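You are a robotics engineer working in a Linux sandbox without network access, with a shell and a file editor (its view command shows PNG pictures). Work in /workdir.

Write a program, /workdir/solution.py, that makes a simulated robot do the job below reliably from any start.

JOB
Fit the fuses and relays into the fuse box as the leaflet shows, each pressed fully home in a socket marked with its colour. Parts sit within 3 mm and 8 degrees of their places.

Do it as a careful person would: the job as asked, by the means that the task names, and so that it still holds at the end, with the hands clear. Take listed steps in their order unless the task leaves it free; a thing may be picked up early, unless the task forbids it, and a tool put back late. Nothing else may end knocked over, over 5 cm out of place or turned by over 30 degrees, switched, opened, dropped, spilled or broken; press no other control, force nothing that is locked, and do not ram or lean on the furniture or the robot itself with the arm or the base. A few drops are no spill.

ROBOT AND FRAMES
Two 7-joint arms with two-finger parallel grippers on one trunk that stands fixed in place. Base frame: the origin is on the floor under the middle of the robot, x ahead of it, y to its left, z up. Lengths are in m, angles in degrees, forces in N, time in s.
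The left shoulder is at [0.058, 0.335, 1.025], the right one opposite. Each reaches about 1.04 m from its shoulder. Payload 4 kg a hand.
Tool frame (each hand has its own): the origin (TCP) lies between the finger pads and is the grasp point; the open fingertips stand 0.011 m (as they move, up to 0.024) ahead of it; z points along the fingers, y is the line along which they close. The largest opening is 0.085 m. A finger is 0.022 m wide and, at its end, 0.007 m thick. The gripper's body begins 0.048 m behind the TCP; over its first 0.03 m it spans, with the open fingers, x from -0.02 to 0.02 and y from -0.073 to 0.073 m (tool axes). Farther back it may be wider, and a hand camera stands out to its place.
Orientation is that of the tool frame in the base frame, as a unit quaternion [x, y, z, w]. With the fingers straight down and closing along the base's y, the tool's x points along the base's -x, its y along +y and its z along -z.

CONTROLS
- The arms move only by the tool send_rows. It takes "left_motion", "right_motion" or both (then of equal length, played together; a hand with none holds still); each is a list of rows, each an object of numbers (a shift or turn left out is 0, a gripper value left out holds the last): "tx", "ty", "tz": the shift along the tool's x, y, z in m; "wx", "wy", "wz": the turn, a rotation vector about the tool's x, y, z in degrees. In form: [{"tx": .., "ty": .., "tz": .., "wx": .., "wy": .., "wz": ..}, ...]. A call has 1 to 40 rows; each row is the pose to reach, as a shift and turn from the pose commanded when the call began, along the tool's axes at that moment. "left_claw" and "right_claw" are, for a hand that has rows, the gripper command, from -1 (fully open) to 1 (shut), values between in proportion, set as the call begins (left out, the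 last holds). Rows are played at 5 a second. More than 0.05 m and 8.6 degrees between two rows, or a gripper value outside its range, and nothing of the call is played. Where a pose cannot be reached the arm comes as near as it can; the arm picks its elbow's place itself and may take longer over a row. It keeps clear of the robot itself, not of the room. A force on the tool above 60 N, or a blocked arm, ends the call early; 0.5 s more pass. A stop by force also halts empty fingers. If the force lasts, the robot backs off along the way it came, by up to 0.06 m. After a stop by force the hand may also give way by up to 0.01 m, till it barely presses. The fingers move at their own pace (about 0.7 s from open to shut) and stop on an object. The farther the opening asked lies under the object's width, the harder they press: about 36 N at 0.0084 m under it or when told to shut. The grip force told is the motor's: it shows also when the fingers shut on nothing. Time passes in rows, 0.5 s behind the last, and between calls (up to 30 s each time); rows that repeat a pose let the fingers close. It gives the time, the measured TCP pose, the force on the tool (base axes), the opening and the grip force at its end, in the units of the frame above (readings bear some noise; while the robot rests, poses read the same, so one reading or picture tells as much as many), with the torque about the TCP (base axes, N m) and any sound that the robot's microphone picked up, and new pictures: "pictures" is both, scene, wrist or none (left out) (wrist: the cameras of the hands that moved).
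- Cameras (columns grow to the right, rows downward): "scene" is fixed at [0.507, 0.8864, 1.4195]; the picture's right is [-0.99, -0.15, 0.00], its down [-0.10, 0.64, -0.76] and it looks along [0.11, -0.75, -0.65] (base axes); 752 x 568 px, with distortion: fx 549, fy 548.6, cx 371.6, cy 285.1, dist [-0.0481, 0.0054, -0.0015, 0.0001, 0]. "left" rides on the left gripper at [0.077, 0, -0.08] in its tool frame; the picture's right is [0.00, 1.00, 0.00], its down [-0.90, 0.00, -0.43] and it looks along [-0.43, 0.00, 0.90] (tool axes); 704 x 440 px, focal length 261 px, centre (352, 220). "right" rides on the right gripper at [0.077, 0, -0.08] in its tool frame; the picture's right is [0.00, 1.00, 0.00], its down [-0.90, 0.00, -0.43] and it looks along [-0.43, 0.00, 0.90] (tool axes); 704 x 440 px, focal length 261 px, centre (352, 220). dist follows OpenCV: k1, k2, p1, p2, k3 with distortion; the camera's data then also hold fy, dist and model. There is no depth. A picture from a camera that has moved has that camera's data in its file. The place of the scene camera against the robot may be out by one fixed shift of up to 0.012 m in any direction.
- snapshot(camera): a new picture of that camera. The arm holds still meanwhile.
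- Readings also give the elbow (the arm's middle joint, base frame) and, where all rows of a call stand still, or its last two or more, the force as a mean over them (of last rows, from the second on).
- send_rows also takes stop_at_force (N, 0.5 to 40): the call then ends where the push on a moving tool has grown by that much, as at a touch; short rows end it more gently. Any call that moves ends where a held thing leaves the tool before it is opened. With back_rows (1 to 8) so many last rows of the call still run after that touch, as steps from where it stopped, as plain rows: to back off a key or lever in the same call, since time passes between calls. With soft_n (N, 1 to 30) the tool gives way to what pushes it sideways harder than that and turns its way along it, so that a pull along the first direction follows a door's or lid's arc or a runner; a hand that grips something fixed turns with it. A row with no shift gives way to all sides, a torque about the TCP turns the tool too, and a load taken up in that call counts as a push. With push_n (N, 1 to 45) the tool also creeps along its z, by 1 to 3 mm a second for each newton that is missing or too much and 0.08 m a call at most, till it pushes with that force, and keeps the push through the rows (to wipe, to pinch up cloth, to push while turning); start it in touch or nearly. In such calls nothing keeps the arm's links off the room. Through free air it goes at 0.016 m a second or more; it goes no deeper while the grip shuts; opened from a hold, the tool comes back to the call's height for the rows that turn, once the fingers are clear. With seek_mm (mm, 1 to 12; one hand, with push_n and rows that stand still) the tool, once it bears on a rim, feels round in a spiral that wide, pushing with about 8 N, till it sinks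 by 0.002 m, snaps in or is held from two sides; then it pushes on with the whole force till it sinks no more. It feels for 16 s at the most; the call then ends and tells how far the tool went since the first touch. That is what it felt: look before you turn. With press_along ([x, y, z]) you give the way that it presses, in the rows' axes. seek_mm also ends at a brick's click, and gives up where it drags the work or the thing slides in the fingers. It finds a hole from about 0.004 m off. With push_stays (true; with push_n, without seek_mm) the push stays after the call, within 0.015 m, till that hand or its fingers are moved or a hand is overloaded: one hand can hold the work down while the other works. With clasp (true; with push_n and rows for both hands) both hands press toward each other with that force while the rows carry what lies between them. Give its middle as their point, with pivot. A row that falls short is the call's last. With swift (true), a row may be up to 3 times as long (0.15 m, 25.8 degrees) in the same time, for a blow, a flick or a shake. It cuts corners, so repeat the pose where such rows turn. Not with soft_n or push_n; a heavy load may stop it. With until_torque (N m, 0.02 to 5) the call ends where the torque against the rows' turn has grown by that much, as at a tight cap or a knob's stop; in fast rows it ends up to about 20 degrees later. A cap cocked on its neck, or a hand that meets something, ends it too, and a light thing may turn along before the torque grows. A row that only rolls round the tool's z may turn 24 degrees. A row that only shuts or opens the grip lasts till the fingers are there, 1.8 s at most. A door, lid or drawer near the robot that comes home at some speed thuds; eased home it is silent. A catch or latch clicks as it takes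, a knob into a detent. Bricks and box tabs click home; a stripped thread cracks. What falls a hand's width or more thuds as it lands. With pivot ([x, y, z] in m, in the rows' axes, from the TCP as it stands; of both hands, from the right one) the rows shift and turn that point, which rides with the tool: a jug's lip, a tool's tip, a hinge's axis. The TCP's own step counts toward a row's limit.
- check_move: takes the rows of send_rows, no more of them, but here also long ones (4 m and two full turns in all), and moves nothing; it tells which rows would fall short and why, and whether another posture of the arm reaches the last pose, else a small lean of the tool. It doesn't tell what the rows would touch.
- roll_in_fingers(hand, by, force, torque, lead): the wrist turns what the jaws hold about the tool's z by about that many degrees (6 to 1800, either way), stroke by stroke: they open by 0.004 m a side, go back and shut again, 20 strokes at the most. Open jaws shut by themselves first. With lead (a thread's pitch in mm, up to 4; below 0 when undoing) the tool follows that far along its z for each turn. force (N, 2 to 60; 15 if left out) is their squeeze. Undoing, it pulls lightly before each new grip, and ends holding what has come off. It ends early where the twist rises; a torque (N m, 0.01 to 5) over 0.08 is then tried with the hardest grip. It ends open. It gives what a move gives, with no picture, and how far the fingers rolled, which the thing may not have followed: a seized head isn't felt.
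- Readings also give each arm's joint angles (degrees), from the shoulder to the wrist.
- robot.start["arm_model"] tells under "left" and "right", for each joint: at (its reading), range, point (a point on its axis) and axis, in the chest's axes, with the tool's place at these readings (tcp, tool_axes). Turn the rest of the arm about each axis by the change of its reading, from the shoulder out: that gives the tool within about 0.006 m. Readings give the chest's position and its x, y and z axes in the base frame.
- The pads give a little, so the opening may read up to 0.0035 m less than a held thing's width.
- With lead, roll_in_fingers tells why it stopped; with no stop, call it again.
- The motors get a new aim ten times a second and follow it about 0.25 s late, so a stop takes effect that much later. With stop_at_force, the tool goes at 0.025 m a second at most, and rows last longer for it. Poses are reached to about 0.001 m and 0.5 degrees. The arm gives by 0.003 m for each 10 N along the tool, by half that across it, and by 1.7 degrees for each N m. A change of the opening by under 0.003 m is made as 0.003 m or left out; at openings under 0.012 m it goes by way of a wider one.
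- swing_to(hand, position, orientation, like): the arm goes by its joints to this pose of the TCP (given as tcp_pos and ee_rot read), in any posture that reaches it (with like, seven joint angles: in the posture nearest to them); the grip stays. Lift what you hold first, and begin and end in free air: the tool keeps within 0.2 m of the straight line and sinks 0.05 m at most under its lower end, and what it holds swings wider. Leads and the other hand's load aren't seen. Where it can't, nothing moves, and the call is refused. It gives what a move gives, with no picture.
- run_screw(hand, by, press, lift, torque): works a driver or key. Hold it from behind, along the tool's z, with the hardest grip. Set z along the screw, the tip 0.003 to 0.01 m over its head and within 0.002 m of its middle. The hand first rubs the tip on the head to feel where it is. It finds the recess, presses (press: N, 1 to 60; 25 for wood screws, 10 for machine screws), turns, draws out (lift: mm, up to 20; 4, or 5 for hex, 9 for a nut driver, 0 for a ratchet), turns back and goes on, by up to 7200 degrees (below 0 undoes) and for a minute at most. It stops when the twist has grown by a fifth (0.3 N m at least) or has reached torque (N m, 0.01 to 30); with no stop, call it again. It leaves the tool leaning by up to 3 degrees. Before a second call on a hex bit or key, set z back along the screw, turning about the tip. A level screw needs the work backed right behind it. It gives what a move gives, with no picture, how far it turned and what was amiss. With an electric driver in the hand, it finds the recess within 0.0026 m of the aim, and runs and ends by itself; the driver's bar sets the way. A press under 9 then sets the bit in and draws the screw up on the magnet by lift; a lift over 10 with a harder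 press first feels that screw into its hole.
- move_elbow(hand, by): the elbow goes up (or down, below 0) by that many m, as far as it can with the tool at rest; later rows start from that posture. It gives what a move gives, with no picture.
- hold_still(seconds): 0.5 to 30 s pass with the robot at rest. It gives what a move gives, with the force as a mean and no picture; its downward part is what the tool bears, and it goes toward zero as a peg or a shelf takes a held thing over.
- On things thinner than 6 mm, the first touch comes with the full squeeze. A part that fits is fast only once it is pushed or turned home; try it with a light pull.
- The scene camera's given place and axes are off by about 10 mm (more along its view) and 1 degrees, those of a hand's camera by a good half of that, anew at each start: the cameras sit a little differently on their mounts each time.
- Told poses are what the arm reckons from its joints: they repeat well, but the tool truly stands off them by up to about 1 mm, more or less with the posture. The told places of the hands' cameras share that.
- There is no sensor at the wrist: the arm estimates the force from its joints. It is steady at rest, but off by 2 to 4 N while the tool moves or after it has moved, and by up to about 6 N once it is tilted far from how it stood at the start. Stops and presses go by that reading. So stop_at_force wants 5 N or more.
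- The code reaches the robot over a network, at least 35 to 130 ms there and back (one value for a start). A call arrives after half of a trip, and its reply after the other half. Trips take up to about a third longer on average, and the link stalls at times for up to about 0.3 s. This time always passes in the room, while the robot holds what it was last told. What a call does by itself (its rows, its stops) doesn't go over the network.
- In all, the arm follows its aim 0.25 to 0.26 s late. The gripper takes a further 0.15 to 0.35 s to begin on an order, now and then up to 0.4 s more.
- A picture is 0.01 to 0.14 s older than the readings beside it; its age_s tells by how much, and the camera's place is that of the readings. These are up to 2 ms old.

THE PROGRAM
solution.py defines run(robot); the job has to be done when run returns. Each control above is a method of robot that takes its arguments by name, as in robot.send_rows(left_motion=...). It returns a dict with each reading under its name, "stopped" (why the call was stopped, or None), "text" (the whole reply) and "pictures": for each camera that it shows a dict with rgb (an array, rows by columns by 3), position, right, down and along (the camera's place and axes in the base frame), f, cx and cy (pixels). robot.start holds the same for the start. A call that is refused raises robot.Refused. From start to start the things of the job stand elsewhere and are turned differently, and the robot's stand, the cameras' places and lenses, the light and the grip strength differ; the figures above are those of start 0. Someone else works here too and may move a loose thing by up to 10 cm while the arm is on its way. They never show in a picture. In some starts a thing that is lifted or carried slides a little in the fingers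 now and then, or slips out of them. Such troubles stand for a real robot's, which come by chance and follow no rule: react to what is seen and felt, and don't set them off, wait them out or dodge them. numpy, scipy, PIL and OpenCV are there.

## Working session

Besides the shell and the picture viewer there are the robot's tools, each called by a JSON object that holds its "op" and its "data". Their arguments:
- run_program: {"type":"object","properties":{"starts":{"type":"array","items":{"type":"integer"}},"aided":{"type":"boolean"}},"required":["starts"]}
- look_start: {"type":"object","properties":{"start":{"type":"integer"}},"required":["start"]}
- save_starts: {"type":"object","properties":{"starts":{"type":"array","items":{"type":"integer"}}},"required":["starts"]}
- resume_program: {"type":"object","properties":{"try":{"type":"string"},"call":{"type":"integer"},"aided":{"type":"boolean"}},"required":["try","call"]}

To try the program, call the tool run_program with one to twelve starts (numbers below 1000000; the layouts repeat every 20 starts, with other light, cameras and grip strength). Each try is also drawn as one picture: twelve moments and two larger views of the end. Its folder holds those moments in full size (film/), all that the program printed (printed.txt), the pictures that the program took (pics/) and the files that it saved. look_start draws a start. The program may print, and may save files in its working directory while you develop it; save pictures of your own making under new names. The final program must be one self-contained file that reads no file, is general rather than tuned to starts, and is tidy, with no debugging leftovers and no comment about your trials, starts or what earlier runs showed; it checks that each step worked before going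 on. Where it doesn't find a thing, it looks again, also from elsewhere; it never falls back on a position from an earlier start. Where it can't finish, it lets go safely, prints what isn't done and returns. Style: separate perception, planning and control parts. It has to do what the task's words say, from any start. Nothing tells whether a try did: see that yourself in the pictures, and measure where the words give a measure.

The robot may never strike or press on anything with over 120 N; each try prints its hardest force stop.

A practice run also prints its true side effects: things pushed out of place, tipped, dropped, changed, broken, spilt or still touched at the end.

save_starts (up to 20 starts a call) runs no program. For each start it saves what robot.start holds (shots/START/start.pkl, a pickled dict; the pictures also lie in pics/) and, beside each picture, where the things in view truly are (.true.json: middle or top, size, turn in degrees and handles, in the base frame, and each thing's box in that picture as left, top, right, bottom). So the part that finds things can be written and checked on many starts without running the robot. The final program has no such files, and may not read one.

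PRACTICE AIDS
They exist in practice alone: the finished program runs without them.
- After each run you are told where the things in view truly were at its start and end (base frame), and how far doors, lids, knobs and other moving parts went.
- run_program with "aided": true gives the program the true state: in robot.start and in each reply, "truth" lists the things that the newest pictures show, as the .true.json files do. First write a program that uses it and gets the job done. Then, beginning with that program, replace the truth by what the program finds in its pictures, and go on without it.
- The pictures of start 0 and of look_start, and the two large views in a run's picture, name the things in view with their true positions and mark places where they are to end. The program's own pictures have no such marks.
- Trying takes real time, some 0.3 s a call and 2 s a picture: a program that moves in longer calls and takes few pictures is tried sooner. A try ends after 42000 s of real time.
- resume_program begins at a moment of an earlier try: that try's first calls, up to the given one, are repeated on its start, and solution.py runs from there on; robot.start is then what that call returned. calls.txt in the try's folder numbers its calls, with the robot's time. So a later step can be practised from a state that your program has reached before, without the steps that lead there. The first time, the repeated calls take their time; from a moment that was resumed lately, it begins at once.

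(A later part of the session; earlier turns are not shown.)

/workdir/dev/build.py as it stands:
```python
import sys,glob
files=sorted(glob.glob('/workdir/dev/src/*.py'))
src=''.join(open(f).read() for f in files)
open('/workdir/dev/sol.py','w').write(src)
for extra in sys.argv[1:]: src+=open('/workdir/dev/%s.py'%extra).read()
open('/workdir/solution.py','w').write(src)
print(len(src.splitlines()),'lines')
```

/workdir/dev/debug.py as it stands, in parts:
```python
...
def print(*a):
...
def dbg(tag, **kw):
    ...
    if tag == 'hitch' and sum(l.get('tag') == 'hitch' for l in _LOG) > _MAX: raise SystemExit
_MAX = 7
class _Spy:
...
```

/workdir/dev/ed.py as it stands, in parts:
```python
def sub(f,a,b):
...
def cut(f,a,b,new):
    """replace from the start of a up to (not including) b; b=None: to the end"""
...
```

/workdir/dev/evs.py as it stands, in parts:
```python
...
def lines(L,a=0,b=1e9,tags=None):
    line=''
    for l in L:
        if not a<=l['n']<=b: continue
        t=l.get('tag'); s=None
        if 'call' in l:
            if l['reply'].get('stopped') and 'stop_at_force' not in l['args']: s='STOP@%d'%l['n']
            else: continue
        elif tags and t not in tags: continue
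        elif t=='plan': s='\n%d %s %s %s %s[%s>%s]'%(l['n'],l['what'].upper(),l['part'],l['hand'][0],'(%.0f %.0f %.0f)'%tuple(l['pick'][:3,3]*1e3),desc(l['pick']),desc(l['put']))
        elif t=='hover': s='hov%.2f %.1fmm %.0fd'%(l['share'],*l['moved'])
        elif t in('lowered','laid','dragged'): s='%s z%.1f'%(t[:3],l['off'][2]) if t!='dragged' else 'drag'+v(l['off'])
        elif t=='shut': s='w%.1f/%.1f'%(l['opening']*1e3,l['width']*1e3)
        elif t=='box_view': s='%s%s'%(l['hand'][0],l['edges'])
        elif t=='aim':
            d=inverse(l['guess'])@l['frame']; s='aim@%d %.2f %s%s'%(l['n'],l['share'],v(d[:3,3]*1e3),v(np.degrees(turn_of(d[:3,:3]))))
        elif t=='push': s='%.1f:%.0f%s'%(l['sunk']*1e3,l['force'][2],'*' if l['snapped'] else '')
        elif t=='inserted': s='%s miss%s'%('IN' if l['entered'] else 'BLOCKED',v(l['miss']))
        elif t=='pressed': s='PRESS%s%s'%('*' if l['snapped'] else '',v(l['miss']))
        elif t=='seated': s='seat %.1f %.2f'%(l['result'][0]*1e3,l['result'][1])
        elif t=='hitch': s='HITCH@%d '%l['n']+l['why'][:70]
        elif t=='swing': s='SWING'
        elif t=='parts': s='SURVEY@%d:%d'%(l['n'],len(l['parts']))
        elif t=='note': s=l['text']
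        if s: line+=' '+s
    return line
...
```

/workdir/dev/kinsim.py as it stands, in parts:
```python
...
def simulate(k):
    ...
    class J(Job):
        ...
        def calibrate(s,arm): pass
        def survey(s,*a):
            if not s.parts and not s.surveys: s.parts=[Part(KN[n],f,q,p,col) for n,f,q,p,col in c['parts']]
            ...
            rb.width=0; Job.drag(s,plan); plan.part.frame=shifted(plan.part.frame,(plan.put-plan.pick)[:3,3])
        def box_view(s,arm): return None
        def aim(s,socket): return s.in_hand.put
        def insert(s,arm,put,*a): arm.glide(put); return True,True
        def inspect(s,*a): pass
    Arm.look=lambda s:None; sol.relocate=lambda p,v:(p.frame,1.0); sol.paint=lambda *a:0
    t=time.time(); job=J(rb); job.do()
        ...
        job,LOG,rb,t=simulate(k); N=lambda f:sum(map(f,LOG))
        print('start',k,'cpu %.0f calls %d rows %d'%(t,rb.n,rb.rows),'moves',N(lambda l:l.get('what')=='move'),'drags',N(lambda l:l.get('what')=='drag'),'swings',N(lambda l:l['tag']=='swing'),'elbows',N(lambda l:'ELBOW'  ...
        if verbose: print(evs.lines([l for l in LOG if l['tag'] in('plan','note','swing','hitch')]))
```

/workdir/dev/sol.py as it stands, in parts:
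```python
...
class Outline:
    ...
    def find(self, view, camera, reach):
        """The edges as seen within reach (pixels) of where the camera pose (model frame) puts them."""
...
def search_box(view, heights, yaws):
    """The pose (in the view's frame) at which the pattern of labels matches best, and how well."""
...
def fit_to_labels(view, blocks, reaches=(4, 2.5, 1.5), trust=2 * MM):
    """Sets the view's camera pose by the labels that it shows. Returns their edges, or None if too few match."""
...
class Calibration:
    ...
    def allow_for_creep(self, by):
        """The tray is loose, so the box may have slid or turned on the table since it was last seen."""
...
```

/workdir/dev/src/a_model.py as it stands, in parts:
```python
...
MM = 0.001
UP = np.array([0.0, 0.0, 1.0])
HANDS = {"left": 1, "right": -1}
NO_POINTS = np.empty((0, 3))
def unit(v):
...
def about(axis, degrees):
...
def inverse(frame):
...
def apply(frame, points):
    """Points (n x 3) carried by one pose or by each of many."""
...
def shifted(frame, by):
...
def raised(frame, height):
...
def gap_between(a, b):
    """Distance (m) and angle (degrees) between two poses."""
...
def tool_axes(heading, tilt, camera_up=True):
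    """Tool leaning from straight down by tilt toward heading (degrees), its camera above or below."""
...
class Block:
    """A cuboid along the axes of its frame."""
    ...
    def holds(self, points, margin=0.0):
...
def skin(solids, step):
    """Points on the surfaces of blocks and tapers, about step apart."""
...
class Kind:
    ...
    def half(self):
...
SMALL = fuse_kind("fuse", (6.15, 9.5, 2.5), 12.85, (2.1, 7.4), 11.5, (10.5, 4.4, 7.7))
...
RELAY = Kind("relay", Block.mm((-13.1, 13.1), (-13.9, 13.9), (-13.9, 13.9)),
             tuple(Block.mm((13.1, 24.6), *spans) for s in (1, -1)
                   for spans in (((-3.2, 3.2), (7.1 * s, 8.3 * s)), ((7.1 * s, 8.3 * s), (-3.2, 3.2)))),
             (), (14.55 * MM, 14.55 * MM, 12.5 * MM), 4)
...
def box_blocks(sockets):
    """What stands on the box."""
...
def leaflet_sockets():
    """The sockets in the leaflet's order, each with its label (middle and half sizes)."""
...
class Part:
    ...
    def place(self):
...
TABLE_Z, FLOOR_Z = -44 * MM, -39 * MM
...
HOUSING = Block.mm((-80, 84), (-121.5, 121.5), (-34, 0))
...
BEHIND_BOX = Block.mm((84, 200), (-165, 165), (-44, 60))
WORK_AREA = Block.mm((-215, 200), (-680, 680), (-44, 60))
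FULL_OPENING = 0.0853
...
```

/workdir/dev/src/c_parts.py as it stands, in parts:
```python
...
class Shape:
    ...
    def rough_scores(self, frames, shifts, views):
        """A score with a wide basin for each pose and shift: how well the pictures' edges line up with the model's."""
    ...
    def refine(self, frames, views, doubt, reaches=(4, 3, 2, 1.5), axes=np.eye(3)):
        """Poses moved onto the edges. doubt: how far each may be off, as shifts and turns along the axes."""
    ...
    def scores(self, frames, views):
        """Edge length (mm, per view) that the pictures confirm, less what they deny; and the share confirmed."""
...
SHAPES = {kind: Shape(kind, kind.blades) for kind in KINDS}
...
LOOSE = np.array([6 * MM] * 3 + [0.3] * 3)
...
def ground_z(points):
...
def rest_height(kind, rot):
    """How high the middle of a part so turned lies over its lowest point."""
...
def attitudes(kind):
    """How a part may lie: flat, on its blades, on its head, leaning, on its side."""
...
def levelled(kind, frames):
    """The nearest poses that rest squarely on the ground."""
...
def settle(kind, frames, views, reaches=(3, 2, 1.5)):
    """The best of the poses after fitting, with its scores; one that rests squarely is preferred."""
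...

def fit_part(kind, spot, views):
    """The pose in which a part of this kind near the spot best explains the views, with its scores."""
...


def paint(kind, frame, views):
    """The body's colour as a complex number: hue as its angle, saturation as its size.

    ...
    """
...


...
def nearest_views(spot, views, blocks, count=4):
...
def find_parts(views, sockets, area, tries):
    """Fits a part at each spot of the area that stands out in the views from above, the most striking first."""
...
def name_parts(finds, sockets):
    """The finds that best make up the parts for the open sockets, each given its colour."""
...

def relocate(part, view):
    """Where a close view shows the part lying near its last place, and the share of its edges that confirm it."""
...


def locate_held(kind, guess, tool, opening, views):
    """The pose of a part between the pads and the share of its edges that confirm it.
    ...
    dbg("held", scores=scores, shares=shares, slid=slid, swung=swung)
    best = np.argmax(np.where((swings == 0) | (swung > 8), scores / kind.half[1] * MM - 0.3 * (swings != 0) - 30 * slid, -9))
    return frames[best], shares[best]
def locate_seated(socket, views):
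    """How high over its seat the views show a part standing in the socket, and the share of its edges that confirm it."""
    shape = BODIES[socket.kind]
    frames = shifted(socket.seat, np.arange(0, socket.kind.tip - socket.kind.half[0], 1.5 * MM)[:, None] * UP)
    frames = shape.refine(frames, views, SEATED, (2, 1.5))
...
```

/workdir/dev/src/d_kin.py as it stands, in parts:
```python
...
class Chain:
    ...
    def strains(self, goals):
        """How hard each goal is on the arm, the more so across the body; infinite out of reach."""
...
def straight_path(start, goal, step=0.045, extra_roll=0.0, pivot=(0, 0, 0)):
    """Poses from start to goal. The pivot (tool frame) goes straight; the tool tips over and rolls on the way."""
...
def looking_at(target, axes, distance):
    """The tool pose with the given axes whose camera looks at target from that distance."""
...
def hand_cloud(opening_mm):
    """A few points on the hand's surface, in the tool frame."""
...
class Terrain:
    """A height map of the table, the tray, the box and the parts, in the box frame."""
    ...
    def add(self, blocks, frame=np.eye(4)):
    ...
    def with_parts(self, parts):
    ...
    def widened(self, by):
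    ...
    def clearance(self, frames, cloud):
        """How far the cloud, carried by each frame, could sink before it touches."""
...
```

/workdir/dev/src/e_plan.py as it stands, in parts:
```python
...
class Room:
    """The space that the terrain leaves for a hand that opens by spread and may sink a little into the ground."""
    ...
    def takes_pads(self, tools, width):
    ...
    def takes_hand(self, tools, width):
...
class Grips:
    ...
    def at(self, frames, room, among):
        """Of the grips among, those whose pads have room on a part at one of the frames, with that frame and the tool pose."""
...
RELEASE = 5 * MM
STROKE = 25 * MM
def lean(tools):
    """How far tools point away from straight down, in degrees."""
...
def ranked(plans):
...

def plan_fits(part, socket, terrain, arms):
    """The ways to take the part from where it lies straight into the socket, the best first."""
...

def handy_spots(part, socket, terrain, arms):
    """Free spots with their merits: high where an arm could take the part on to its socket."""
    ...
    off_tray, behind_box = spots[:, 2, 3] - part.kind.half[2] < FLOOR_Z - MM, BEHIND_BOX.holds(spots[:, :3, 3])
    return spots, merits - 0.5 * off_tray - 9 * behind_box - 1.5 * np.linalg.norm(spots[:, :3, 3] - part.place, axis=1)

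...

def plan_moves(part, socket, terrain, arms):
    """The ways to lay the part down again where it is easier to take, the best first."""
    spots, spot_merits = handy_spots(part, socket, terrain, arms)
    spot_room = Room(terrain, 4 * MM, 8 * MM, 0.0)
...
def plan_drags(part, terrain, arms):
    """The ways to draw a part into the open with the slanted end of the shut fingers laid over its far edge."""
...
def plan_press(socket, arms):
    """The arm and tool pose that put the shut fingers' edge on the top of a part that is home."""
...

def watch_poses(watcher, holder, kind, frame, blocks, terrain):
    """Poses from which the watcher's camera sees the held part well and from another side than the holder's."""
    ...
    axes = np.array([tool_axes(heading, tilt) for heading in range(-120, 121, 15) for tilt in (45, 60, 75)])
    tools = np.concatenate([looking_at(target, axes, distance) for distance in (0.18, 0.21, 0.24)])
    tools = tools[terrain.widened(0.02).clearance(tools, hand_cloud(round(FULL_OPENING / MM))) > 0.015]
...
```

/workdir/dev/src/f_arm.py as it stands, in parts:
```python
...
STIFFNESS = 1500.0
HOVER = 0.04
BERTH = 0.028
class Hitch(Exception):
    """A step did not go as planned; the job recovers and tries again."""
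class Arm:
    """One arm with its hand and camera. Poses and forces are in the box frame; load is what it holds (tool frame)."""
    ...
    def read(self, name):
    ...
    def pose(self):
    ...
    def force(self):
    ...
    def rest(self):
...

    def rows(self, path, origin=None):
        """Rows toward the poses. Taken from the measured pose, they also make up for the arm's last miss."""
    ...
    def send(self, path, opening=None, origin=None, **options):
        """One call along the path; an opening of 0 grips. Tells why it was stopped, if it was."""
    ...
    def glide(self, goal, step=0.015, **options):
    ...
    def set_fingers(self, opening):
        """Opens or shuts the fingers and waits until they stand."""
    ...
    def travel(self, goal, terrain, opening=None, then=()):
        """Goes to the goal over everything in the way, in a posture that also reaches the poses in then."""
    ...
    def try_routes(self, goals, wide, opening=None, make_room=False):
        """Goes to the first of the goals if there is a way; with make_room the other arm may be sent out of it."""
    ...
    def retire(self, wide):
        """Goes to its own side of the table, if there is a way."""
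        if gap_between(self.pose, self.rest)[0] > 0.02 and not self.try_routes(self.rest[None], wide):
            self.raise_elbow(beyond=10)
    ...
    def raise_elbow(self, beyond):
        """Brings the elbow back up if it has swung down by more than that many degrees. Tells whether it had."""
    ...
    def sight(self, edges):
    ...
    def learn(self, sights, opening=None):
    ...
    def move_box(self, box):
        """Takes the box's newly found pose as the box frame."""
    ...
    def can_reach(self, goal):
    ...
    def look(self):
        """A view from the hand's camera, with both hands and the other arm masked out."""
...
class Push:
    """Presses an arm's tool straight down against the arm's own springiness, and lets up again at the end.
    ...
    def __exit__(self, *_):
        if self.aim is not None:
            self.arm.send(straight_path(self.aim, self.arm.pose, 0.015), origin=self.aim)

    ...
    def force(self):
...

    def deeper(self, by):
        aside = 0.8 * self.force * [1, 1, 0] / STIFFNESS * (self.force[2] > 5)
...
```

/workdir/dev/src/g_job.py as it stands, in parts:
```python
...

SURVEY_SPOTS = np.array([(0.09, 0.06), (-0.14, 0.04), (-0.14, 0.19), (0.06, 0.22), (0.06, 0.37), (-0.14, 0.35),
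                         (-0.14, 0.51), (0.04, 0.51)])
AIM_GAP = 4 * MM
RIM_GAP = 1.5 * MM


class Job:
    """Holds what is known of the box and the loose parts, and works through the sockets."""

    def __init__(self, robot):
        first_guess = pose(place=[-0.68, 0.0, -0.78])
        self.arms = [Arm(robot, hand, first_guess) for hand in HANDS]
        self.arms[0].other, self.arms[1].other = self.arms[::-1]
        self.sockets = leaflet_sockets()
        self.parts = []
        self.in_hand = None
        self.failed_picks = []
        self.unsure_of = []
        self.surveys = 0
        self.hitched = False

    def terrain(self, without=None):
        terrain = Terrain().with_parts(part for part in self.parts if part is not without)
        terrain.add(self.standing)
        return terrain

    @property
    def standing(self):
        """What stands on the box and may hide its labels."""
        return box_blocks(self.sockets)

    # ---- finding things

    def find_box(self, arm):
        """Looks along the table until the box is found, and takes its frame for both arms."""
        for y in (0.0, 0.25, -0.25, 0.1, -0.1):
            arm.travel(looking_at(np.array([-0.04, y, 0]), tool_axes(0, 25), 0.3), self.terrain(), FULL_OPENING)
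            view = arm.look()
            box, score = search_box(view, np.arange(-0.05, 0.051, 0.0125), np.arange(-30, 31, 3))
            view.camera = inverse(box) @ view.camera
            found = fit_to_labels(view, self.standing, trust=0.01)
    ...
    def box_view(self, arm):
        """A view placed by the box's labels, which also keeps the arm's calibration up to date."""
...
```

View /tmp/m.png

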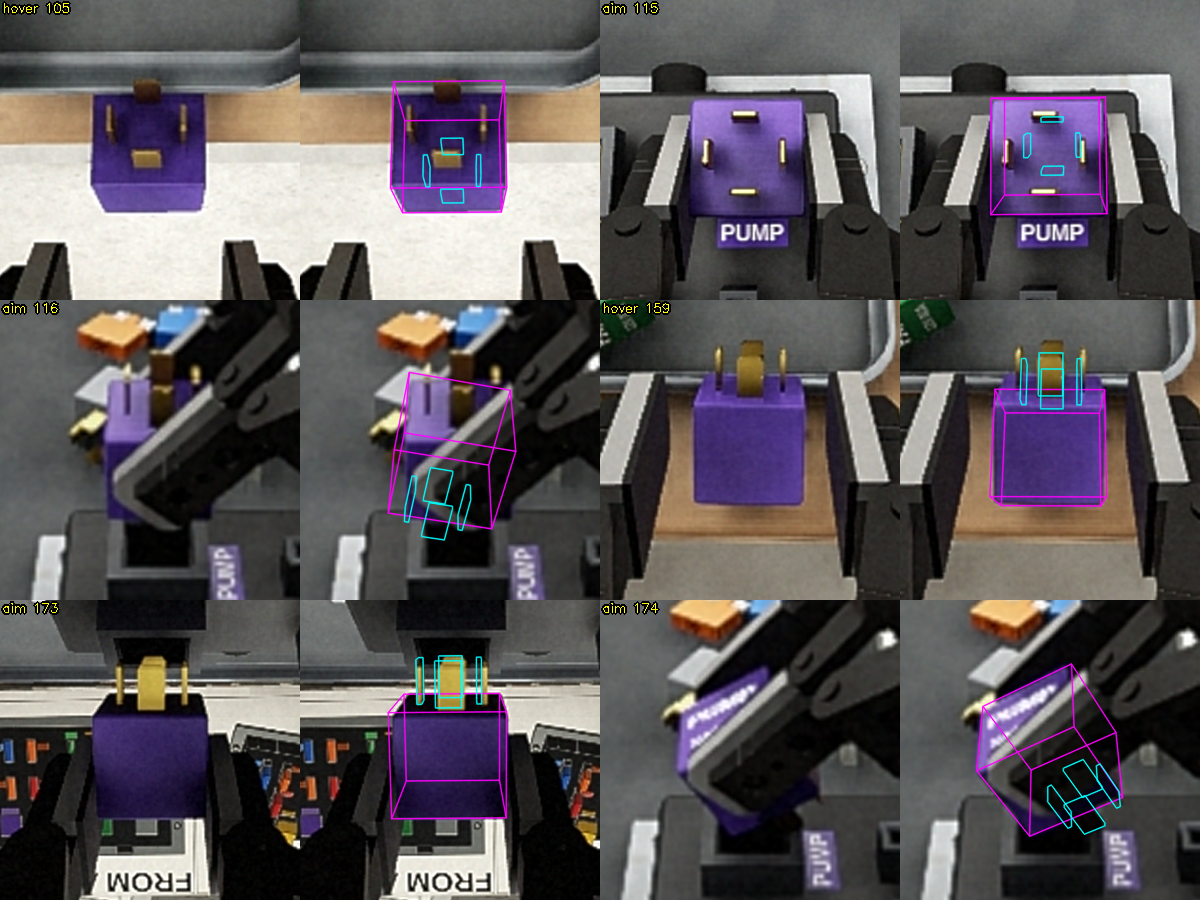

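```bash
cd /workdir && python3 - <<'E'
import sys; sys.path.insert(0,'dev')
from ed import *
# ---- perception
cut('c_parts.py','def fit_part(','def paint(','''def fit_part(kind, spot, views, guess=None):
    """The pose in which a part of this kind near the spot best explains the views, with its scores."""
    step = min(3 * np.mean([np.linalg.norm(view.camera[:3, 3] - spot) / view.focal for view in views]), 2.8 * MM)
    shape, steps = SHAPES[kind], round(0.78 * (kind.tip if guess is None else SMALL.tip) / step)
    shifts = np.array(list(itertools.product(range(-steps, steps + 1), range(-steps, steps + 1), [0]))) * step
    lyings = [pose(rot, [*spot[:2], ground_z(spot) + rest_height(kind, rot)]) for rot in attitudes(kind)]
    chosen = [] if guess is None else [guess[None]]
    for lying in lyings + ([] if guess is None else [guess]):
        span = 360 if abs(lying[2, 0]) < 0.9 else 360 / kind.turns
        frames = pose(about(UP, np.arange(0, span, 15.0)) @ lying[:3, :3], lying[:3, 3])
        rough = shape.rough_scores(frames, shifts, views)
        turns = np.argsort(-rough.max(1))[:5 if lying is lyings[0] else 2]
        chosen.append(shifted(frames[turns], shifts[rough[turns].argmax(1)]))
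    frames = shape.refine(np.concatenate(chosen), views, LOOSE * [1, 1, 0.3, 0.3, 0.3, 1], (4, 3, 2))
    best = frames[np.argsort(-shape.scores(frames, views)[0])[:2]]
    flips = [np.eye(3), about(UP, 180)] + ([about(axis, s) for axis in (UP, [0, 1, 0]) for s in (90, -90)]
                                           if kind is RELAY else [])
    frames = (best[:, None] @ pose(np.array(flips))).reshape(-1, 4, 4)
    return settle(kind, frames if guess is None else np.concatenate([frames, guess[None]]), views)


''')
cut('c_parts.py','def relocate(','def locate_held','''def relocate(part, views):
    """Where close views show the part lying near its last place, and the share of its edges that confirm it."""
    frame, _, share = fit_part(part.kind, part.place, views, part.frame)
    return min(frame @ part.kind.symmetries, key=lambda twin: gap_between(twin, part.frame)[1]), share


''')
sub('c_parts.py','(swung > 8)','(swung > 11)')
# ---- planning
sub('e_plan.py','for distance in (0.18, 0.21, 0.24)','for distance in (0.18, 0.21, 0.25, 0.3)')
sub('e_plan.py','def handy_spots(part, socket, terrain, arms):','def handy_spots(part, socket, terrain, arms, avoid):')
sub('e_plan.py','''    return spots, merits - 0.5''','''    for tool in avoid:
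        merits -= np.linalg.norm(spots[:, :3, 3] - tool[:3, 3], axis=1) < 0.04
    return spots, merits - 0.5''')
sub('e_plan.py','''def plan_moves(part, socket, terrain, arms):
    """The ways to lay the part down again where it is easier to take, the best first."""
    spots, spot_merits = handy_spots(part, socket, terrain, arms)''','''def plan_moves(part, socket, terrain, arms, avoid):
    """The ways to lay the part down where it is easier to take, away from the tool poses to avoid, the best first."""
    spots, spot_merits = handy_spots(part, socket, terrain, arms, avoid)''')
sub('e_plan.py','def watch_poses(','''def side_step(arm, tool, terrain):
    """A pose beside the tool's that gives its camera a second, different sight of what lies under it."""
    tools = shifted(tool, 0.055 * np.outer([1, -1], unit(tool[:3, 1] * [1, 1, 0])))
    lifts = np.maximum(0.02 - terrain.widened(0.015).clearance(tools, hand_cloud(40)), 0)
    tools = shifted(tools, lifts[:, None] * UP)
    return tools[np.argmin(arm.chain.strains(tools) + 20 * lifts)]


def watch_poses(''')
# ---- arm
cut('f_arm.py','    def deeper(self',None,'''    def deeper(self, by, sway=0.0):
        """Aims lower; with sway, it then rubs to and fro along the box's x so that the blades find their slot."""
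        aside = 0.8 * self.force * [1, 1, 0] / STIFFNESS * (self.force[2] > 5)
        rot = self.start[:3, :3] @ self.arm.pose[:3, :3].T @ self.aim[:3, :3]
        origin, self.aim = self.aim, pose(rot, self.aim[:3, 3] + aside - by * UP)
        rubs = [shifted(self.aim, [share * sway, 0, 0]) for share in (-0.5, -1, -1, -0.3, 0.4, 1, 1, 0.4, 0) if sway]
        stopped = self.arm.send([*straight_path(origin, self.aim, 3 * MM), *rubs], origin=origin)
        self.snapped |= any(sound in str(self.arm.reading.get("heard")) for sound in ("snap", "click"))
        dbg("push", sunk=self.sunk, force=self.force, off=(self.arm.pose - self.start)[:3, 3] * 1e3,
            turn=gap_between(self.arm.pose, self.start)[1], snapped=self.snapped, sway=sway)
        if stopped:
            self.aim = None

    def home(self, depth, lead_in=-np.inf):
        """Pushes ever harder until the part snaps in, it is stopped or at its limit, or the tool has sunk by depth.

        The limit is low as long as the tool has not sunk by lead_in.
        """
        for _ in range(16):
            limit = 47 if self.sunk > lead_in else 22
            if self.snapped or self.aim is None or self.force[2] > limit or self.sunk > depth:
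                break
            self.deeper(4 * MM)
''')
sub('f_arm.py','''        if self.aim is not None:
            self.arm.send(''','''        if self.aim is not None:
            self.arm.send(''')
# ---- job
cut('g_job.py','SURVEY_SPOTS =',None,'''SURVEY_SPOTS = np.array([(0.09, 0.06), (-0.14, 0.04), (-0.14, 0.19), (0.06, 0.22), (0.06, 0.37), (-0.14, 0.35),
                         (-0.14, 0.51), (0.04, 0.51)])
AIM_GAP = 4 * MM
RIM_GAP = 1.5 * MM
AIM_OFFSETS = MM * np.array([(-0.4, 0, 0), (-0.4, 1.2, 0), (-0.4, -1.2, 0), (0.6, 0, 0)])


class Job:
    """Holds what is known of the box and the loose parts, and works through the sockets."""

    def __init__(self, robot):
        first_guess = pose(place=[-0.68, 0.0, -0.78])
        self.arms = [Arm(robot, hand, first_guess) for hand in HANDS]
        self.arms[0].other, self.arms[1].other = self.arms[::-1]
        self.sockets = leaflet_sockets()
        self.parts = []
        self.in_hand = None
        self.failed_picks = []
        self.unsure_of = []
        self.surveys = 0
        self.box_known = False
        self.hitched = False

    def terrain(self, without=None):
        terrain = Terrain().with_parts(part for part in self.parts if part is not without)
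        terrain.add(self.standing)
        return terrain

    @property
    def standing(self):
        """What stands on the box and may hide its labels."""
        return box_blocks(self.sockets)

    @property
    def open_sockets(self):
        return [socket for socket in self.sockets if not socket.filled]

    # ---- finding things

    def get_bearings(self):
        self.parts, self.unsure_of = [], []
        self.find_box(self.arms[0])
        for arm in self.arms:
            self.calibrate(arm)
        self.survey()
        self.box_known = True

    def find_box(self, arm):
        """Looks along the table until the box is found, and takes its frame for both arms."""
        for y in (0.0, 0.25, -0.25, 0.1, -0.1):
            arm.travel(looking_at(np.array([-0.04, y, 0]), tool_axes(0, 25), 0.3), self.terrain(), FULL_OPENING)
            view = arm.look()
            box, score = search_box(view, np.arange(-0.05, 0.051, 0.0125), np.arange(-30, 31, 3))
            view.camera = inverse(box) @ view.camera
            found = fit_to_labels(view, self.standing, trust=0.01)
            dbg("find_box", box=box, score=score, found=found is not None)
            if found:
                for each in self.arms:
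                    each.move_box(box)
                return
        raise Hitch("the fuse box was not found")

    def calibrate(self, arm):
        """Views the labels from several sides to learn where the arm's camera really sits."""
        sights = []
        for heading, tilt, distance in ((0, 25, 0.19), (20, 25, 0.17), (0, 42, 0.19), (-40, 8, 0.17), (-70, 25, 0.19),
                                        (-70, 52, 0.19)):
            goal = looking_at(np.array([-0.02, 0.0, 0]), tool_axes(heading * arm.side, tilt), distance)
            if not arm.can_reach(goal):
                continue
            arm.travel(goal, self.terrain(), FULL_OPENING)
            view = arm.look()
            box, score = search_box(view, np.arange(-0.03, 0.031, 0.0075), (-2, 0, 2))
            view.camera = inverse(box) @ view.camera
            edges = fit_to_labels(view, self.standing, trust=0.01)
            dbg("calib", box=box, score=score, n_edges=edges and len(edges.points), hand=arm.hand)
            if edges:
                sights.append(arm.sight(edges))
        if len(sights) < 4:
            raise Hitch("the labels were not seen well enough")
        arm.learn(sights, arm.opening)
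        arm.mask_margin = 3

    def survey(self):
        """Looks over the whole work area from above, each time from other places."""
        shift = 0.03 * about(UP, 137.5 * self.surveys)[:2, 0] * (self.surveys > 0)
        stations = [(arm, spot) for arm in self.arms for spot in SURVEY_SPOTS * [1, arm.side] + shift]
        self.renew_parts(WORK_AREA, stations, 0.235, 45)

    def survey_near(self, place, reach=0.125):
        """Looks closely at the surroundings of a place, each time from other sides."""
        spots = place[:2] + 0.08 * about(UP, 137.5 * self.surveys + np.arange(0, 360, 72.0))[:, :2, 0]
        arm = min(self.arms, key=lambda each: np.linalg.norm(each.rest[:3, 3] - place))
        area = Block(tuple(np.maximum(place - [reach, reach, 1], WORK_AREA.low)),
                     tuple(np.minimum(place + [reach, reach, 1], WORK_AREA.high)))
        over_box = HOUSING.holds(place * [1, 1, 0], 0.12)
        self.renew_parts(area, [(arm, np.minimum(spot, [0.08, 1])) for spot in spots], 0.22 if over_box else 0.18, 20)

    def renew_parts(self, area, stations, height, tries):
        """Takes a view from above at each station (an arm and a spot) and renews the parts known in the area."""
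        views = []
        self.surveys += 1
        for arm, spot in stations:
            goal = looking_at(np.array([*spot, FLOOR_Z]), tool_axes(0, 25), height)
            if arm.can_reach(goal):
                arm.travel(goal, self.terrain(), 0.004)
                views.append(arm.look())
                dbg("survey", hand=arm.hand, camera=views[-1].camera)
        kept = [part for part in self.parts
                if not area.holds(part.place, -0.01) or len(nearest_views(part.place, views, [HOUSING])) < 2]
        finds = find_parts(views, self.sockets, area, tries) if views else []
        self.parts = name_parts(kept + [find for find in finds if not any(map(find.overlaps, kept))], self.sockets)
        dbg("parts", parts=[(p.kind.name, p.frame, p.quality, p.paint, p.colour) for p in self.parts], area=(area.low, area.high))

    # ---- taking, laying down and drawing out

    def approach(self, plan):
        """Looks at the part closely from two places and hovers over it. Tells whether the plan still holds for it."""
        arm, part, terrain = plan.arm, plan.part, self.terrain()
        hover, opening, views = raised(plan.pick, HOVER), plan.opening if plan.width else 0.04, []
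        for goals in ([side_step(arm, hover, terrain), hover, plan.pick], [hover, plan.pick]):
            arm.travel(goals[0], terrain, opening, goals[1:])
            views.append(arm.look())
        frame, share = relocate(part, views)
        distance, angle = gap_between(frame, part.frame)
        dbg("hover", kind=part.kind.name, colour=part.colour, old=part.frame, frame=frame, share=share, moved=(distance * 1e3, angle),
            paint=paint(part.kind, frame, views))
        if share < 0.45:
            self.unsure_of.append(part.place)
            raise Hitch(f"the {part} is not where it was seen")
        plan.pick, part.frame = frame @ inverse(part.frame) @ plan.pick, frame
        return distance < 3 * MM and angle < 6

    def lower(self, plan):
        """Brings the fingers down round the part."""
        arm = plan.arm
        arm.glide(raised(plan.pick, HOVER / 2 + plan.part.kind.half[2]), opening=plan.opening)
        if abs(arm.opening - plan.opening) > 1.5 * MM:
            arm.set_fingers(plan.opening)
        arm.glide(plan.pick, 5 * MM, stop_at_force=10)
        dbg("lowered", off=(arm.pose - plan.pick)[:3, 3] * 1e3, force=arm.force)
        if gap_between(arm.pose, plan.pick)[0] > 2.5 * MM:
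            raise Hitch(f"the fingers met something beside the {plan.part}")

    def take(self, plan):
        arm, part = plan.arm, plan.part
        self.unsure_of.append(part.place)
        self.lower(plan)
        arm.set_fingers(0.0)
        dbg("shut", opening=arm.opening, width=plan.width)
        if not plan.least_width < arm.opening < plan.width + 2 * MM:
            arm.set_fingers(plan.opening)
            raise Hitch(f"the fingers did not shut on the {part} as planned")
        plan.grip = plan.grip @ pose(place=(inverse(plan.pick) @ arm.pose)[:3, 3] * [1, 0, 1])
        arm.load = apply(inverse(plan.grip), skin([part.kind.body, part.kind.plug], 8 * MM))
        self.in_hand = plan
        self.parts.remove(part)
        arm.glide(raised(arm.pose, HOVER))
        self.check_hold()
        self.unsure_of.pop()

    def check_hold(self):
        if self.in_hand.arm.opening < self.in_hand.least_width:
            raise Hitch(f"the {self.in_hand.part} slipped out of the fingers")

    def let_go(self, spread):
        arm = self.in_hand.arm
        arm.set_fingers(arm.opening + spread)
        arm.load, self.in_hand = NO_POINTS, None
        arm.glide(raised(arm.pose, HOVER))

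    def lay(self, put):
        """Sets the held part down with the tool at that pose."""
        plan = self.in_hand
        arm, part = plan.arm, plan.part
        arm.travel(raised(put, HOVER), self.terrain(), then=[put])
        self.check_hold()
        arm.glide(raised(put, 0.02))
        arm.glide(put, 4 * MM, stop_at_force=6)
        dbg("laid", off=(arm.pose - put)[:3, 3] * 1e3, force=arm.force, opening=arm.opening)
        part.frame = levelled(part.kind, (arm.pose @ inverse(plan.grip))[None])[0]
        self.parts.append(part)
        self.let_go(plan.opening - plan.width)

    def drag(self, plan):
        arm, stroke = plan.arm, STROKE * unit((plan.put[:3, 2]) * [1, 1, 0])
        self.unsure_of.append(plan.part.place)
        self.lower(plan)
        pressed = raised(plan.pick, -2 * MM)
        arm.send([pressed, *straight_path(pressed, shifted(pressed, stroke), 3 * MM)], stop_at_force=20)
        dbg("dragged", off=(arm.pose - plan.pick)[:3, 3] * 1e3, force=arm.force)
        arm.glide(raised(arm.pose, HOVER))
        self.survey_near(self.unsure_of.pop(), 0.06)

    # ---- fitting

    def post_watcher(self, holder, kind, frame):
        """Brings the other hand's camera to where it sees the held part, if there is such a place."""
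        watcher, terrain = holder.other, self.terrain()
        watcher.raise_elbow(beyond=50)
        goals = watch_poses(watcher, holder, kind, frame, self.standing, terrain)[:8]
        if not any(watcher.try_routes(goal[None], terrain.widened(BERTH), FULL_OPENING) for goal in goals):
            dbg("note", text="NOWATCH")

    def box_views(self, *arms):
        """Each arm's view, placed by the box's labels, if it shows them. This also keeps the calibration up to date."""
        views = {}
        for arm in arms:
            view = arm.look()
            guess = view.camera
            edges = fit_to_labels(view, self.standing, (5, 3, 2, 1.5))
            dbg("box_view", hand=arm.hand, guess=guess, camera=view.camera, edges=edges and len(edges.points))
            if edges:
                arm.calibration.allow_for_creep(0.3 * MM)
                arm.learn([arm.sight(edges)])
                views[arm] = view
        if not views:
            self.box_known = False
            raise Hitch("the box's labels were not seen")
        return views

    def see_held(self, socket):
        """The held part's pose as the cameras see it now, relative to its seat in the socket."""
        plan = self.in_hand
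        arm = plan.arm
        self.check_hold()
        views = self.box_views(arm, arm.other)
        tool = views[arm].camera @ inverse(arm.mount) if arm in views else arm.pose
        frame, share = locate_held(socket.kind, tool @ inverse(plan.grip), tool, arm.opening, list(views.values()))
        dbg("aim", kind=socket.kind.name, guess=tool @ inverse(plan.grip), frame=frame, share=share, tool=tool, told=arm.pose, hand=arm.hand, opening=arm.opening)
        if share < 0.3:
            raise Hitch(f"the {plan.part} is not seen between the fingers")
        plan.grip = inverse(frame) @ tool
        seat = min(socket.seat @ socket.kind.symmetries, key=lambda twin: gap_between(twin, frame)[1])
        return seat, frame

    def insert(self, arm, put, blades):
        """Feels the blades into the slot and pushes. Tells whether the part snapped home."""
        for _ in range(2):
            arm.glide(raised(put, blades + RIM_GAP))
        with Push(arm) as push:
            push.deeper(RIM_GAP + 5.5 * MM)
            if push.aim is not None and push.sunk < RIM_GAP + 2.2 * MM:
                push.deeper(1.5 * MM, sway=3 * MM)
            if push.sunk > RIM_GAP + 0.6 * MM:
                push.home(RIM_GAP + blades + 3 * MM, lead_in=RIM_GAP + 1.7 * MM)
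        return push.snapped

    def plug_in(self, socket):
        """Aims and pushes until the held part snaps home (True) or is seen to stand in the socket (False)."""
        plan = self.in_hand
        arm, blades = plan.arm, socket.kind.blade_length
        seat, frame = self.see_held(socket)
        for offset in AIM_OFFSETS:
            put = shifted(seat @ inverse(frame) @ arm.pose, offset)
            if gap_between(put, plan.put)[1] > 4 and not has_room(put, socket.kind, self.terrain()):
                raise Hitch(f"the {plan.part} has turned too far in the fingers")
            arm.glide(raised(arm.pose, max(put[2, 3] + blades + AIM_GAP - arm.pose[2, 3], 0)))
            snapped = self.insert(arm, put, blades)
            dbg("inserted", socket=str(socket), entered=snapped, snapped=snapped, miss=(arm.pose - put)[:3, 3] * 1e3, lean=lean(put), opening=arm.opening)
            if snapped:
                return True
            seat, frame = self.see_held(socket)
            miss = frame[:3, 3] - seat[:3, 3]
            dbg("note", text="at(%.1f %.1f %.1f)" % tuple(miss * 1e3))
            if miss[2] < blades - 3 * MM and np.hypot(*miss[:2]) < 2 * MM:
                return False
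        raise Hitch(f"the {plan.part} did not go into its socket")

    def fit(self, socket):
        """Brings the held part to its socket, plugs it in, and sees to it that it is home."""
        plan = self.in_hand
        arm, blades = plan.arm, socket.kind.blade_length
        arm.travel(raised(plan.put, blades + HOVER), self.terrain(), then=[plan.put])
        self.check_hold()
        arm.glide(raised(plan.put, blades + 2 * AIM_GAP))
        self.post_watcher(arm, socket.kind, arm.pose @ inverse(plan.grip))
        snapped = self.plug_in(socket)
        socket.filled = True
        self.let_go(RELEASE)
        height, share = locate_seated(socket, list(self.box_views(arm, arm.other).values()))
        dbg("seated", result=(height, share))
        if snapped and (height < 3 * MM or share < 0.45):
            return
        if share < 0.35 or not self.press(socket):
            socket.filled = False
            self.unsure_of.append(socket.seat[:3, 3])
            raise Hitch(f"the {plan.part} is not home in its socket")

    def press(self, socket):
        """Presses a part that stands in its socket with the shut fingers. Tells whether it is home."""
        (arm, tool), blades = plan_press(socket, self.arms), socket.kind.blade_length
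        arm.travel(raised(tool, blades + 0.02), self.terrain(), 0.0, [tool])
        arm.glide(raised(tool, blades))
        with Push(arm) as push:
            push.home(blades + 3 * MM)
        height = arm.pose[2, 3] - tool[2, 3]
        dbg("pressed", socket=str(socket), snapped=push.snapped, miss=(arm.pose - tool)[:3, 3] * 1e3)
        arm.glide(raised(arm.pose, HOVER))
        return push.snapped or abs(height) < 1.5 * MM

    # ---- choosing and recovering

    def best(self, plans):
        """The best of the plans that can be approached from above and does not repeat a pick that has failed."""
        def is_sound(plan):
            gaps = (gap_between(plan.pick, failed) for failed in self.failed_picks)
            return (all(distance > 5 * MM or angle > 10 for distance, angle in gaps)
                    and plan.arm.can_reach(raised(np.array([plan.pick, plan.put]), 1.5 * HOVER)))
        return next(filter(is_sound, ranked(plans)), None)

    def parts_for(self, socket):
        return [part for part in self.parts if part.kind is socket.kind and part.colour == socket.colour]

    def socket_for(self, part):
        return next(socket for socket in self.open_sockets if part in self.parts_for(socket))

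    def carry_out(self, plan, socket=None):
        """Fits the part into the socket, or else moves it. The pick counts as failed unless all goes well."""
        dbg("plan", what="fit" if socket else "move" if plan.width else "drag", part=str(plan.part), hand=plan.arm.hand, pick=plan.pick, put=plan.put, merit=plan.merit)
        self.failed_picks.append(plan.pick)
        if not self.approach(plan):
            self.failed_picks.pop()
        elif socket:
            self.take(plan)
            self.fit(socket)
            self.failed_picks.clear()
        elif plan.width:
            self.take(plan)
            self.lay(plan.put)
            self.failed_picks.pop()
        else:
            self.drag(plan)

    def rearrange(self, parts):
        """Lays one of the parts down on a better spot, or draws it into the open. Tells whether there was a way."""
        plan = self.best(plan for part in parts for plan in
                         plan_moves(part, self.socket_for(part), self.terrain(part), self.arms, self.failed_picks))
        plan = plan or self.best(plan for part in parts for plan in plan_drags(part, self.terrain(part), self.arms))
        if plan:
            self.carry_out(plan)
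        return plan is not None

    def advance(self, socket):
        """Fits the socket's part, or does one thing toward that."""
        parts = self.parts_for(socket)
        if not parts:
            self.survey()
            return
        plan = self.best(plan for part in parts for plan in plan_fits(part, socket, self.terrain(part), self.arms))
        if plan:
            self.carry_out(plan, socket)
        elif not self.rearrange(parts):
            near = [other for other in self.parts
                    if any(0 < np.linalg.norm(other.place - part.place) < 0.07 for part in parts)]
            if not self.rearrange(near):
                self.failed_picks.clear()
                self.unsure_of.append(parts[0].place)
                raise Hitch(f"there is no way to take the {parts[0]}")

    def free_hands(self):
        """Lifts the hands clear, lays down what is held and notes where a part may have fallen."""
        plan = self.in_hand
        for arm in self.arms:
            if arm.pose[2, 3] < 0.08:
                arm.glide(raised(arm.pose, HOVER))
        if plan and plan.arm.opening < plan.least_width:
            self.unsure_of.append(plan.arm.pose[:3, 3])
            plan.arm.load, self.in_hand = NO_POINTS, None
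        elif plan:
            self.lay(raised(plan.pick, 1.5 * MM))
            self.unsure_of.append(plan.part.place)

    def recover(self):
        """Puts hands and knowledge in order again after a hitch."""
        self.free_hands()
        if not self.box_known:
            self.get_bearings()
        if self.unsure_of:
            while self.unsure_of:
                self.survey_near(self.unsure_of.pop())
            if len(self.parts) < len(self.open_sockets):
                self.survey()
        self.hitched = False

    def persist(self, step, is_done, attempts):
        """Repeats a step until it is done, recovering from each hitch."""
        for _ in range(attempts):
            if is_done():
                break
            try:
                if self.hitched:
                    self.recover()
                if not is_done():
                    step()
            except Hitch as hitch:
                print(f"trying again: {hitch}")
                dbg("hitch", why=str(hitch))
                self.hitched = True

    def do(self):
        def behind():
            return [part for part in self.parts if BEHIND_BOX.holds(part.place)]

        self.persist(self.get_bearings, lambda: self.box_known, 3)
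        if self.box_known:
            self.persist(lambda: self.rearrange(behind()), lambda: not behind(), 4 * len(behind()))
            for socket in 2 * self.sockets:
                self.persist(lambda: self.advance(socket), lambda: socket.filled, 14)
        self.persist(self.free_hands, lambda: not self.in_hand, 3)
        for arm in self.arms:
            self.persist(lambda: arm.travel(arm.rest, self.terrain()), lambda: arm.is_at_rest, 2)
        for socket in self.open_sockets:
            print(f"not done: {socket}")


def run(robot):
    Job(robot).do()
''')
sub('a_model.py','''    @property
    def plug(self):''','''    @property
    def blade_length(self):
        return self.tip - self.half[0]

    @property
    def plug(self):''')
sub('c_parts.py','socket.kind.tip - socket.kind.half[0], 1.5','socket.kind.blade_length, 1.5')
sub('e_plan.py','def plan_fits(','''def has_room(put, kind, terrain):
    """Whether a hand that has pushed a part home at that pose is clear of its surroundings."""
    room, width = Room(terrain, MM, RELEASE, 0.0), 2 * kind.half[1]
    return room.takes_pads(put[None], width)[0] and room.takes_hand(put[None], width)[0]


def plan_fits(''')
sub('f_arm.py','''        if gap_between(self.pose, self.rest)[0] > 0.02 and not self.try_routes''','''        if not self.is_at_rest and not self.try_routes''')
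sub('f_arm.py','''    def rows(self''','''    @property
    def is_at_rest(self):
        return gap_between(self.pose, self.rest)[0] < 0.02

    def rows(self''')
s=open('dev/kinsim.py').read()
s=s.replace("""        def survey(s,*a):""","""        def renew_parts(s,*a):""").replace("""        def box_view(s,arm): return None
        def aim(s,socket): return s.in_hand.put
        def insert(s,arm,put,*a): arm.glide(put); return True,True
""","""        def box_views(s,*a): return {}
        def plug_in(s,socket): s.in_hand.arm.glide(s.in_hand.put); return True
""").replace("sol.paint=lambda *a:0","sol.paint=lambda *a:0; sol.locate_seated=lambda *a:(0,1)").replace("'short',N(","'nowatch',N(lambda l:'NOWATCH' in l.get('text','')),'short',N(")
open('dev/kinsim.py','w').write(s)
s=open('dev/evs.py').read()
s=s.replace("""s='%.1f:%.0f%s'%(l['sunk']*1e3,l['force'][2],'*' if l['snapped'] else '')""","""s='%s%.1f:%.0f%s'%('~' if l.get('sway') else '',l['sunk']*1e3,l['force'][2],'*' if l['snapped'] else '')""")
open('dev/evs.py','w').write(s)
E
sed -i 's/^_MAX = 7/_MAX = 14/' dev/debug.py; python3 dev/build.py debug; export OMP_NUM_THREADS=1 OPENBLAS_NUM_THREADS=1; (timeout 570 python3 dev/kinsim.py 0 2 6 8 9 1 3 4 5 7 > /tmp/a.txt 2>&1 & timeout 570 python3 dev/kinsim.py 10 11 12 15 13 14 16 17 18 19 > /tmp/b.txt 2>&1; wait); cat /tmp/a.txt /tmp/b.txt | cut -c1-220
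```

```text
2174 lines
start 0 cpu 47 calls 530 rows 2720 moves 14 drags 1 swings 1 elbows 8 nowatch 0 short 0 hitches []
start 2 cpu 50 calls 562 rows 3036 moves 15 drags 1 swings 0 elbows 15 nowatch 0 short 0 hitches []
not done: tan fuse (step 5)
start 6 cpu 49 calls 493 rows 2513 moves 12 drags 0 swings 1 elbows 17 nowatch 0 short 0 hitches [' way to take the tan fuse', ' way to take the tan fuse', ' way to take the tan fuse', ' way to take the tan fuse', ' way 
start 8 cpu 45 calls 514 rows 2798 moves 13 drags 0 swings 0 elbows 9 nowatch 0 short 0 hitches []
start 9 cpu 52 calls 529 rows 2793 moves 14 drags 0 swings 0 elbows 15 nowatch 2 short 0 hitches []
start 1 cpu 40 calls 477 rows 2663 moves 10 drags 0 swings 0 elbows 17 nowatch 0 short 0 hitches []
not done: yellow fuse (step 5)
start 3 cpu 38 calls 464 rows 2568 moves 10 drags 1 swings 0 elbows 9 nowatch 0 short 0 hitches []
start 4 cpu 46 calls 554 rows 2959 moves 15 drags 0 swings 0 elbows 18 nowatch 0 short 0 hitches []
start 5 cpu 47 calls 523 rows 2725 moves 13 drags 0 swings 0 elbows 19 nowatch 0 short 0 hitches []
start 7 cpu 49 calls 530 rows 2793 moves 14 drags 0 swings 0 elbows 14 nowatch 0 short 0 hitches []
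start 10 cpu 40 calls 488 rows 2552 moves 11 drags 0 swings 0 elbows 13 nowatch 0 short 1 hitches []
start 11 cpu 45 calls 525 rows 2852 moves 13 drags 0 swings 0 elbows 14 nowatch 0 short 1 hitches []
not done: blue fuse (step 5)
start 12 cpu 42 calls 462 rows 2521 moves 10 drags 0 swings 0 elbows 11 nowatch 0 short 0 hitches []
start 15 cpu 41 calls 473 rows 2586 moves 10 drags 0 swings 0 elbows 15 nowatch 1 short 0 hitches []
start 13 cpu 42 calls 473 rows 2539 moves 10 drags 0 swings 0 elbows 15 nowatch 0 short 0 hitches []
start 14 cpu 41 calls 494 rows 2680 moves 11 drags 1 swings 0 elbows 9 nowatch 0 short 0 hitches []
start 16 cpu 41 calls 467 rows 2426 moves 10 drags 1 swings 0 elbows 9 nowatch 0 short 0 hitches []
start 17 cpu 41 calls 496 rows 2641 moves 12 drags 0 swings 0 elbows 12 nowatch 0 short 0 hitches []
start 18 cpu 41 calls 478 rows 2496 moves 10 drags 1 swings 0 elbows 10 nowatch 0 short 0 hitches []
start 19 cpu 44 calls 504 rows 2627 moves 12 drags 0 swings 0 elbows 15 nowatch 0 short 0 hitches []
```

```bash
cd /workdir
python3 dev/build.py debug && python3 -c "import ast;ast.parse(open('solution.py').read())"
```

```text
2174 lines
```

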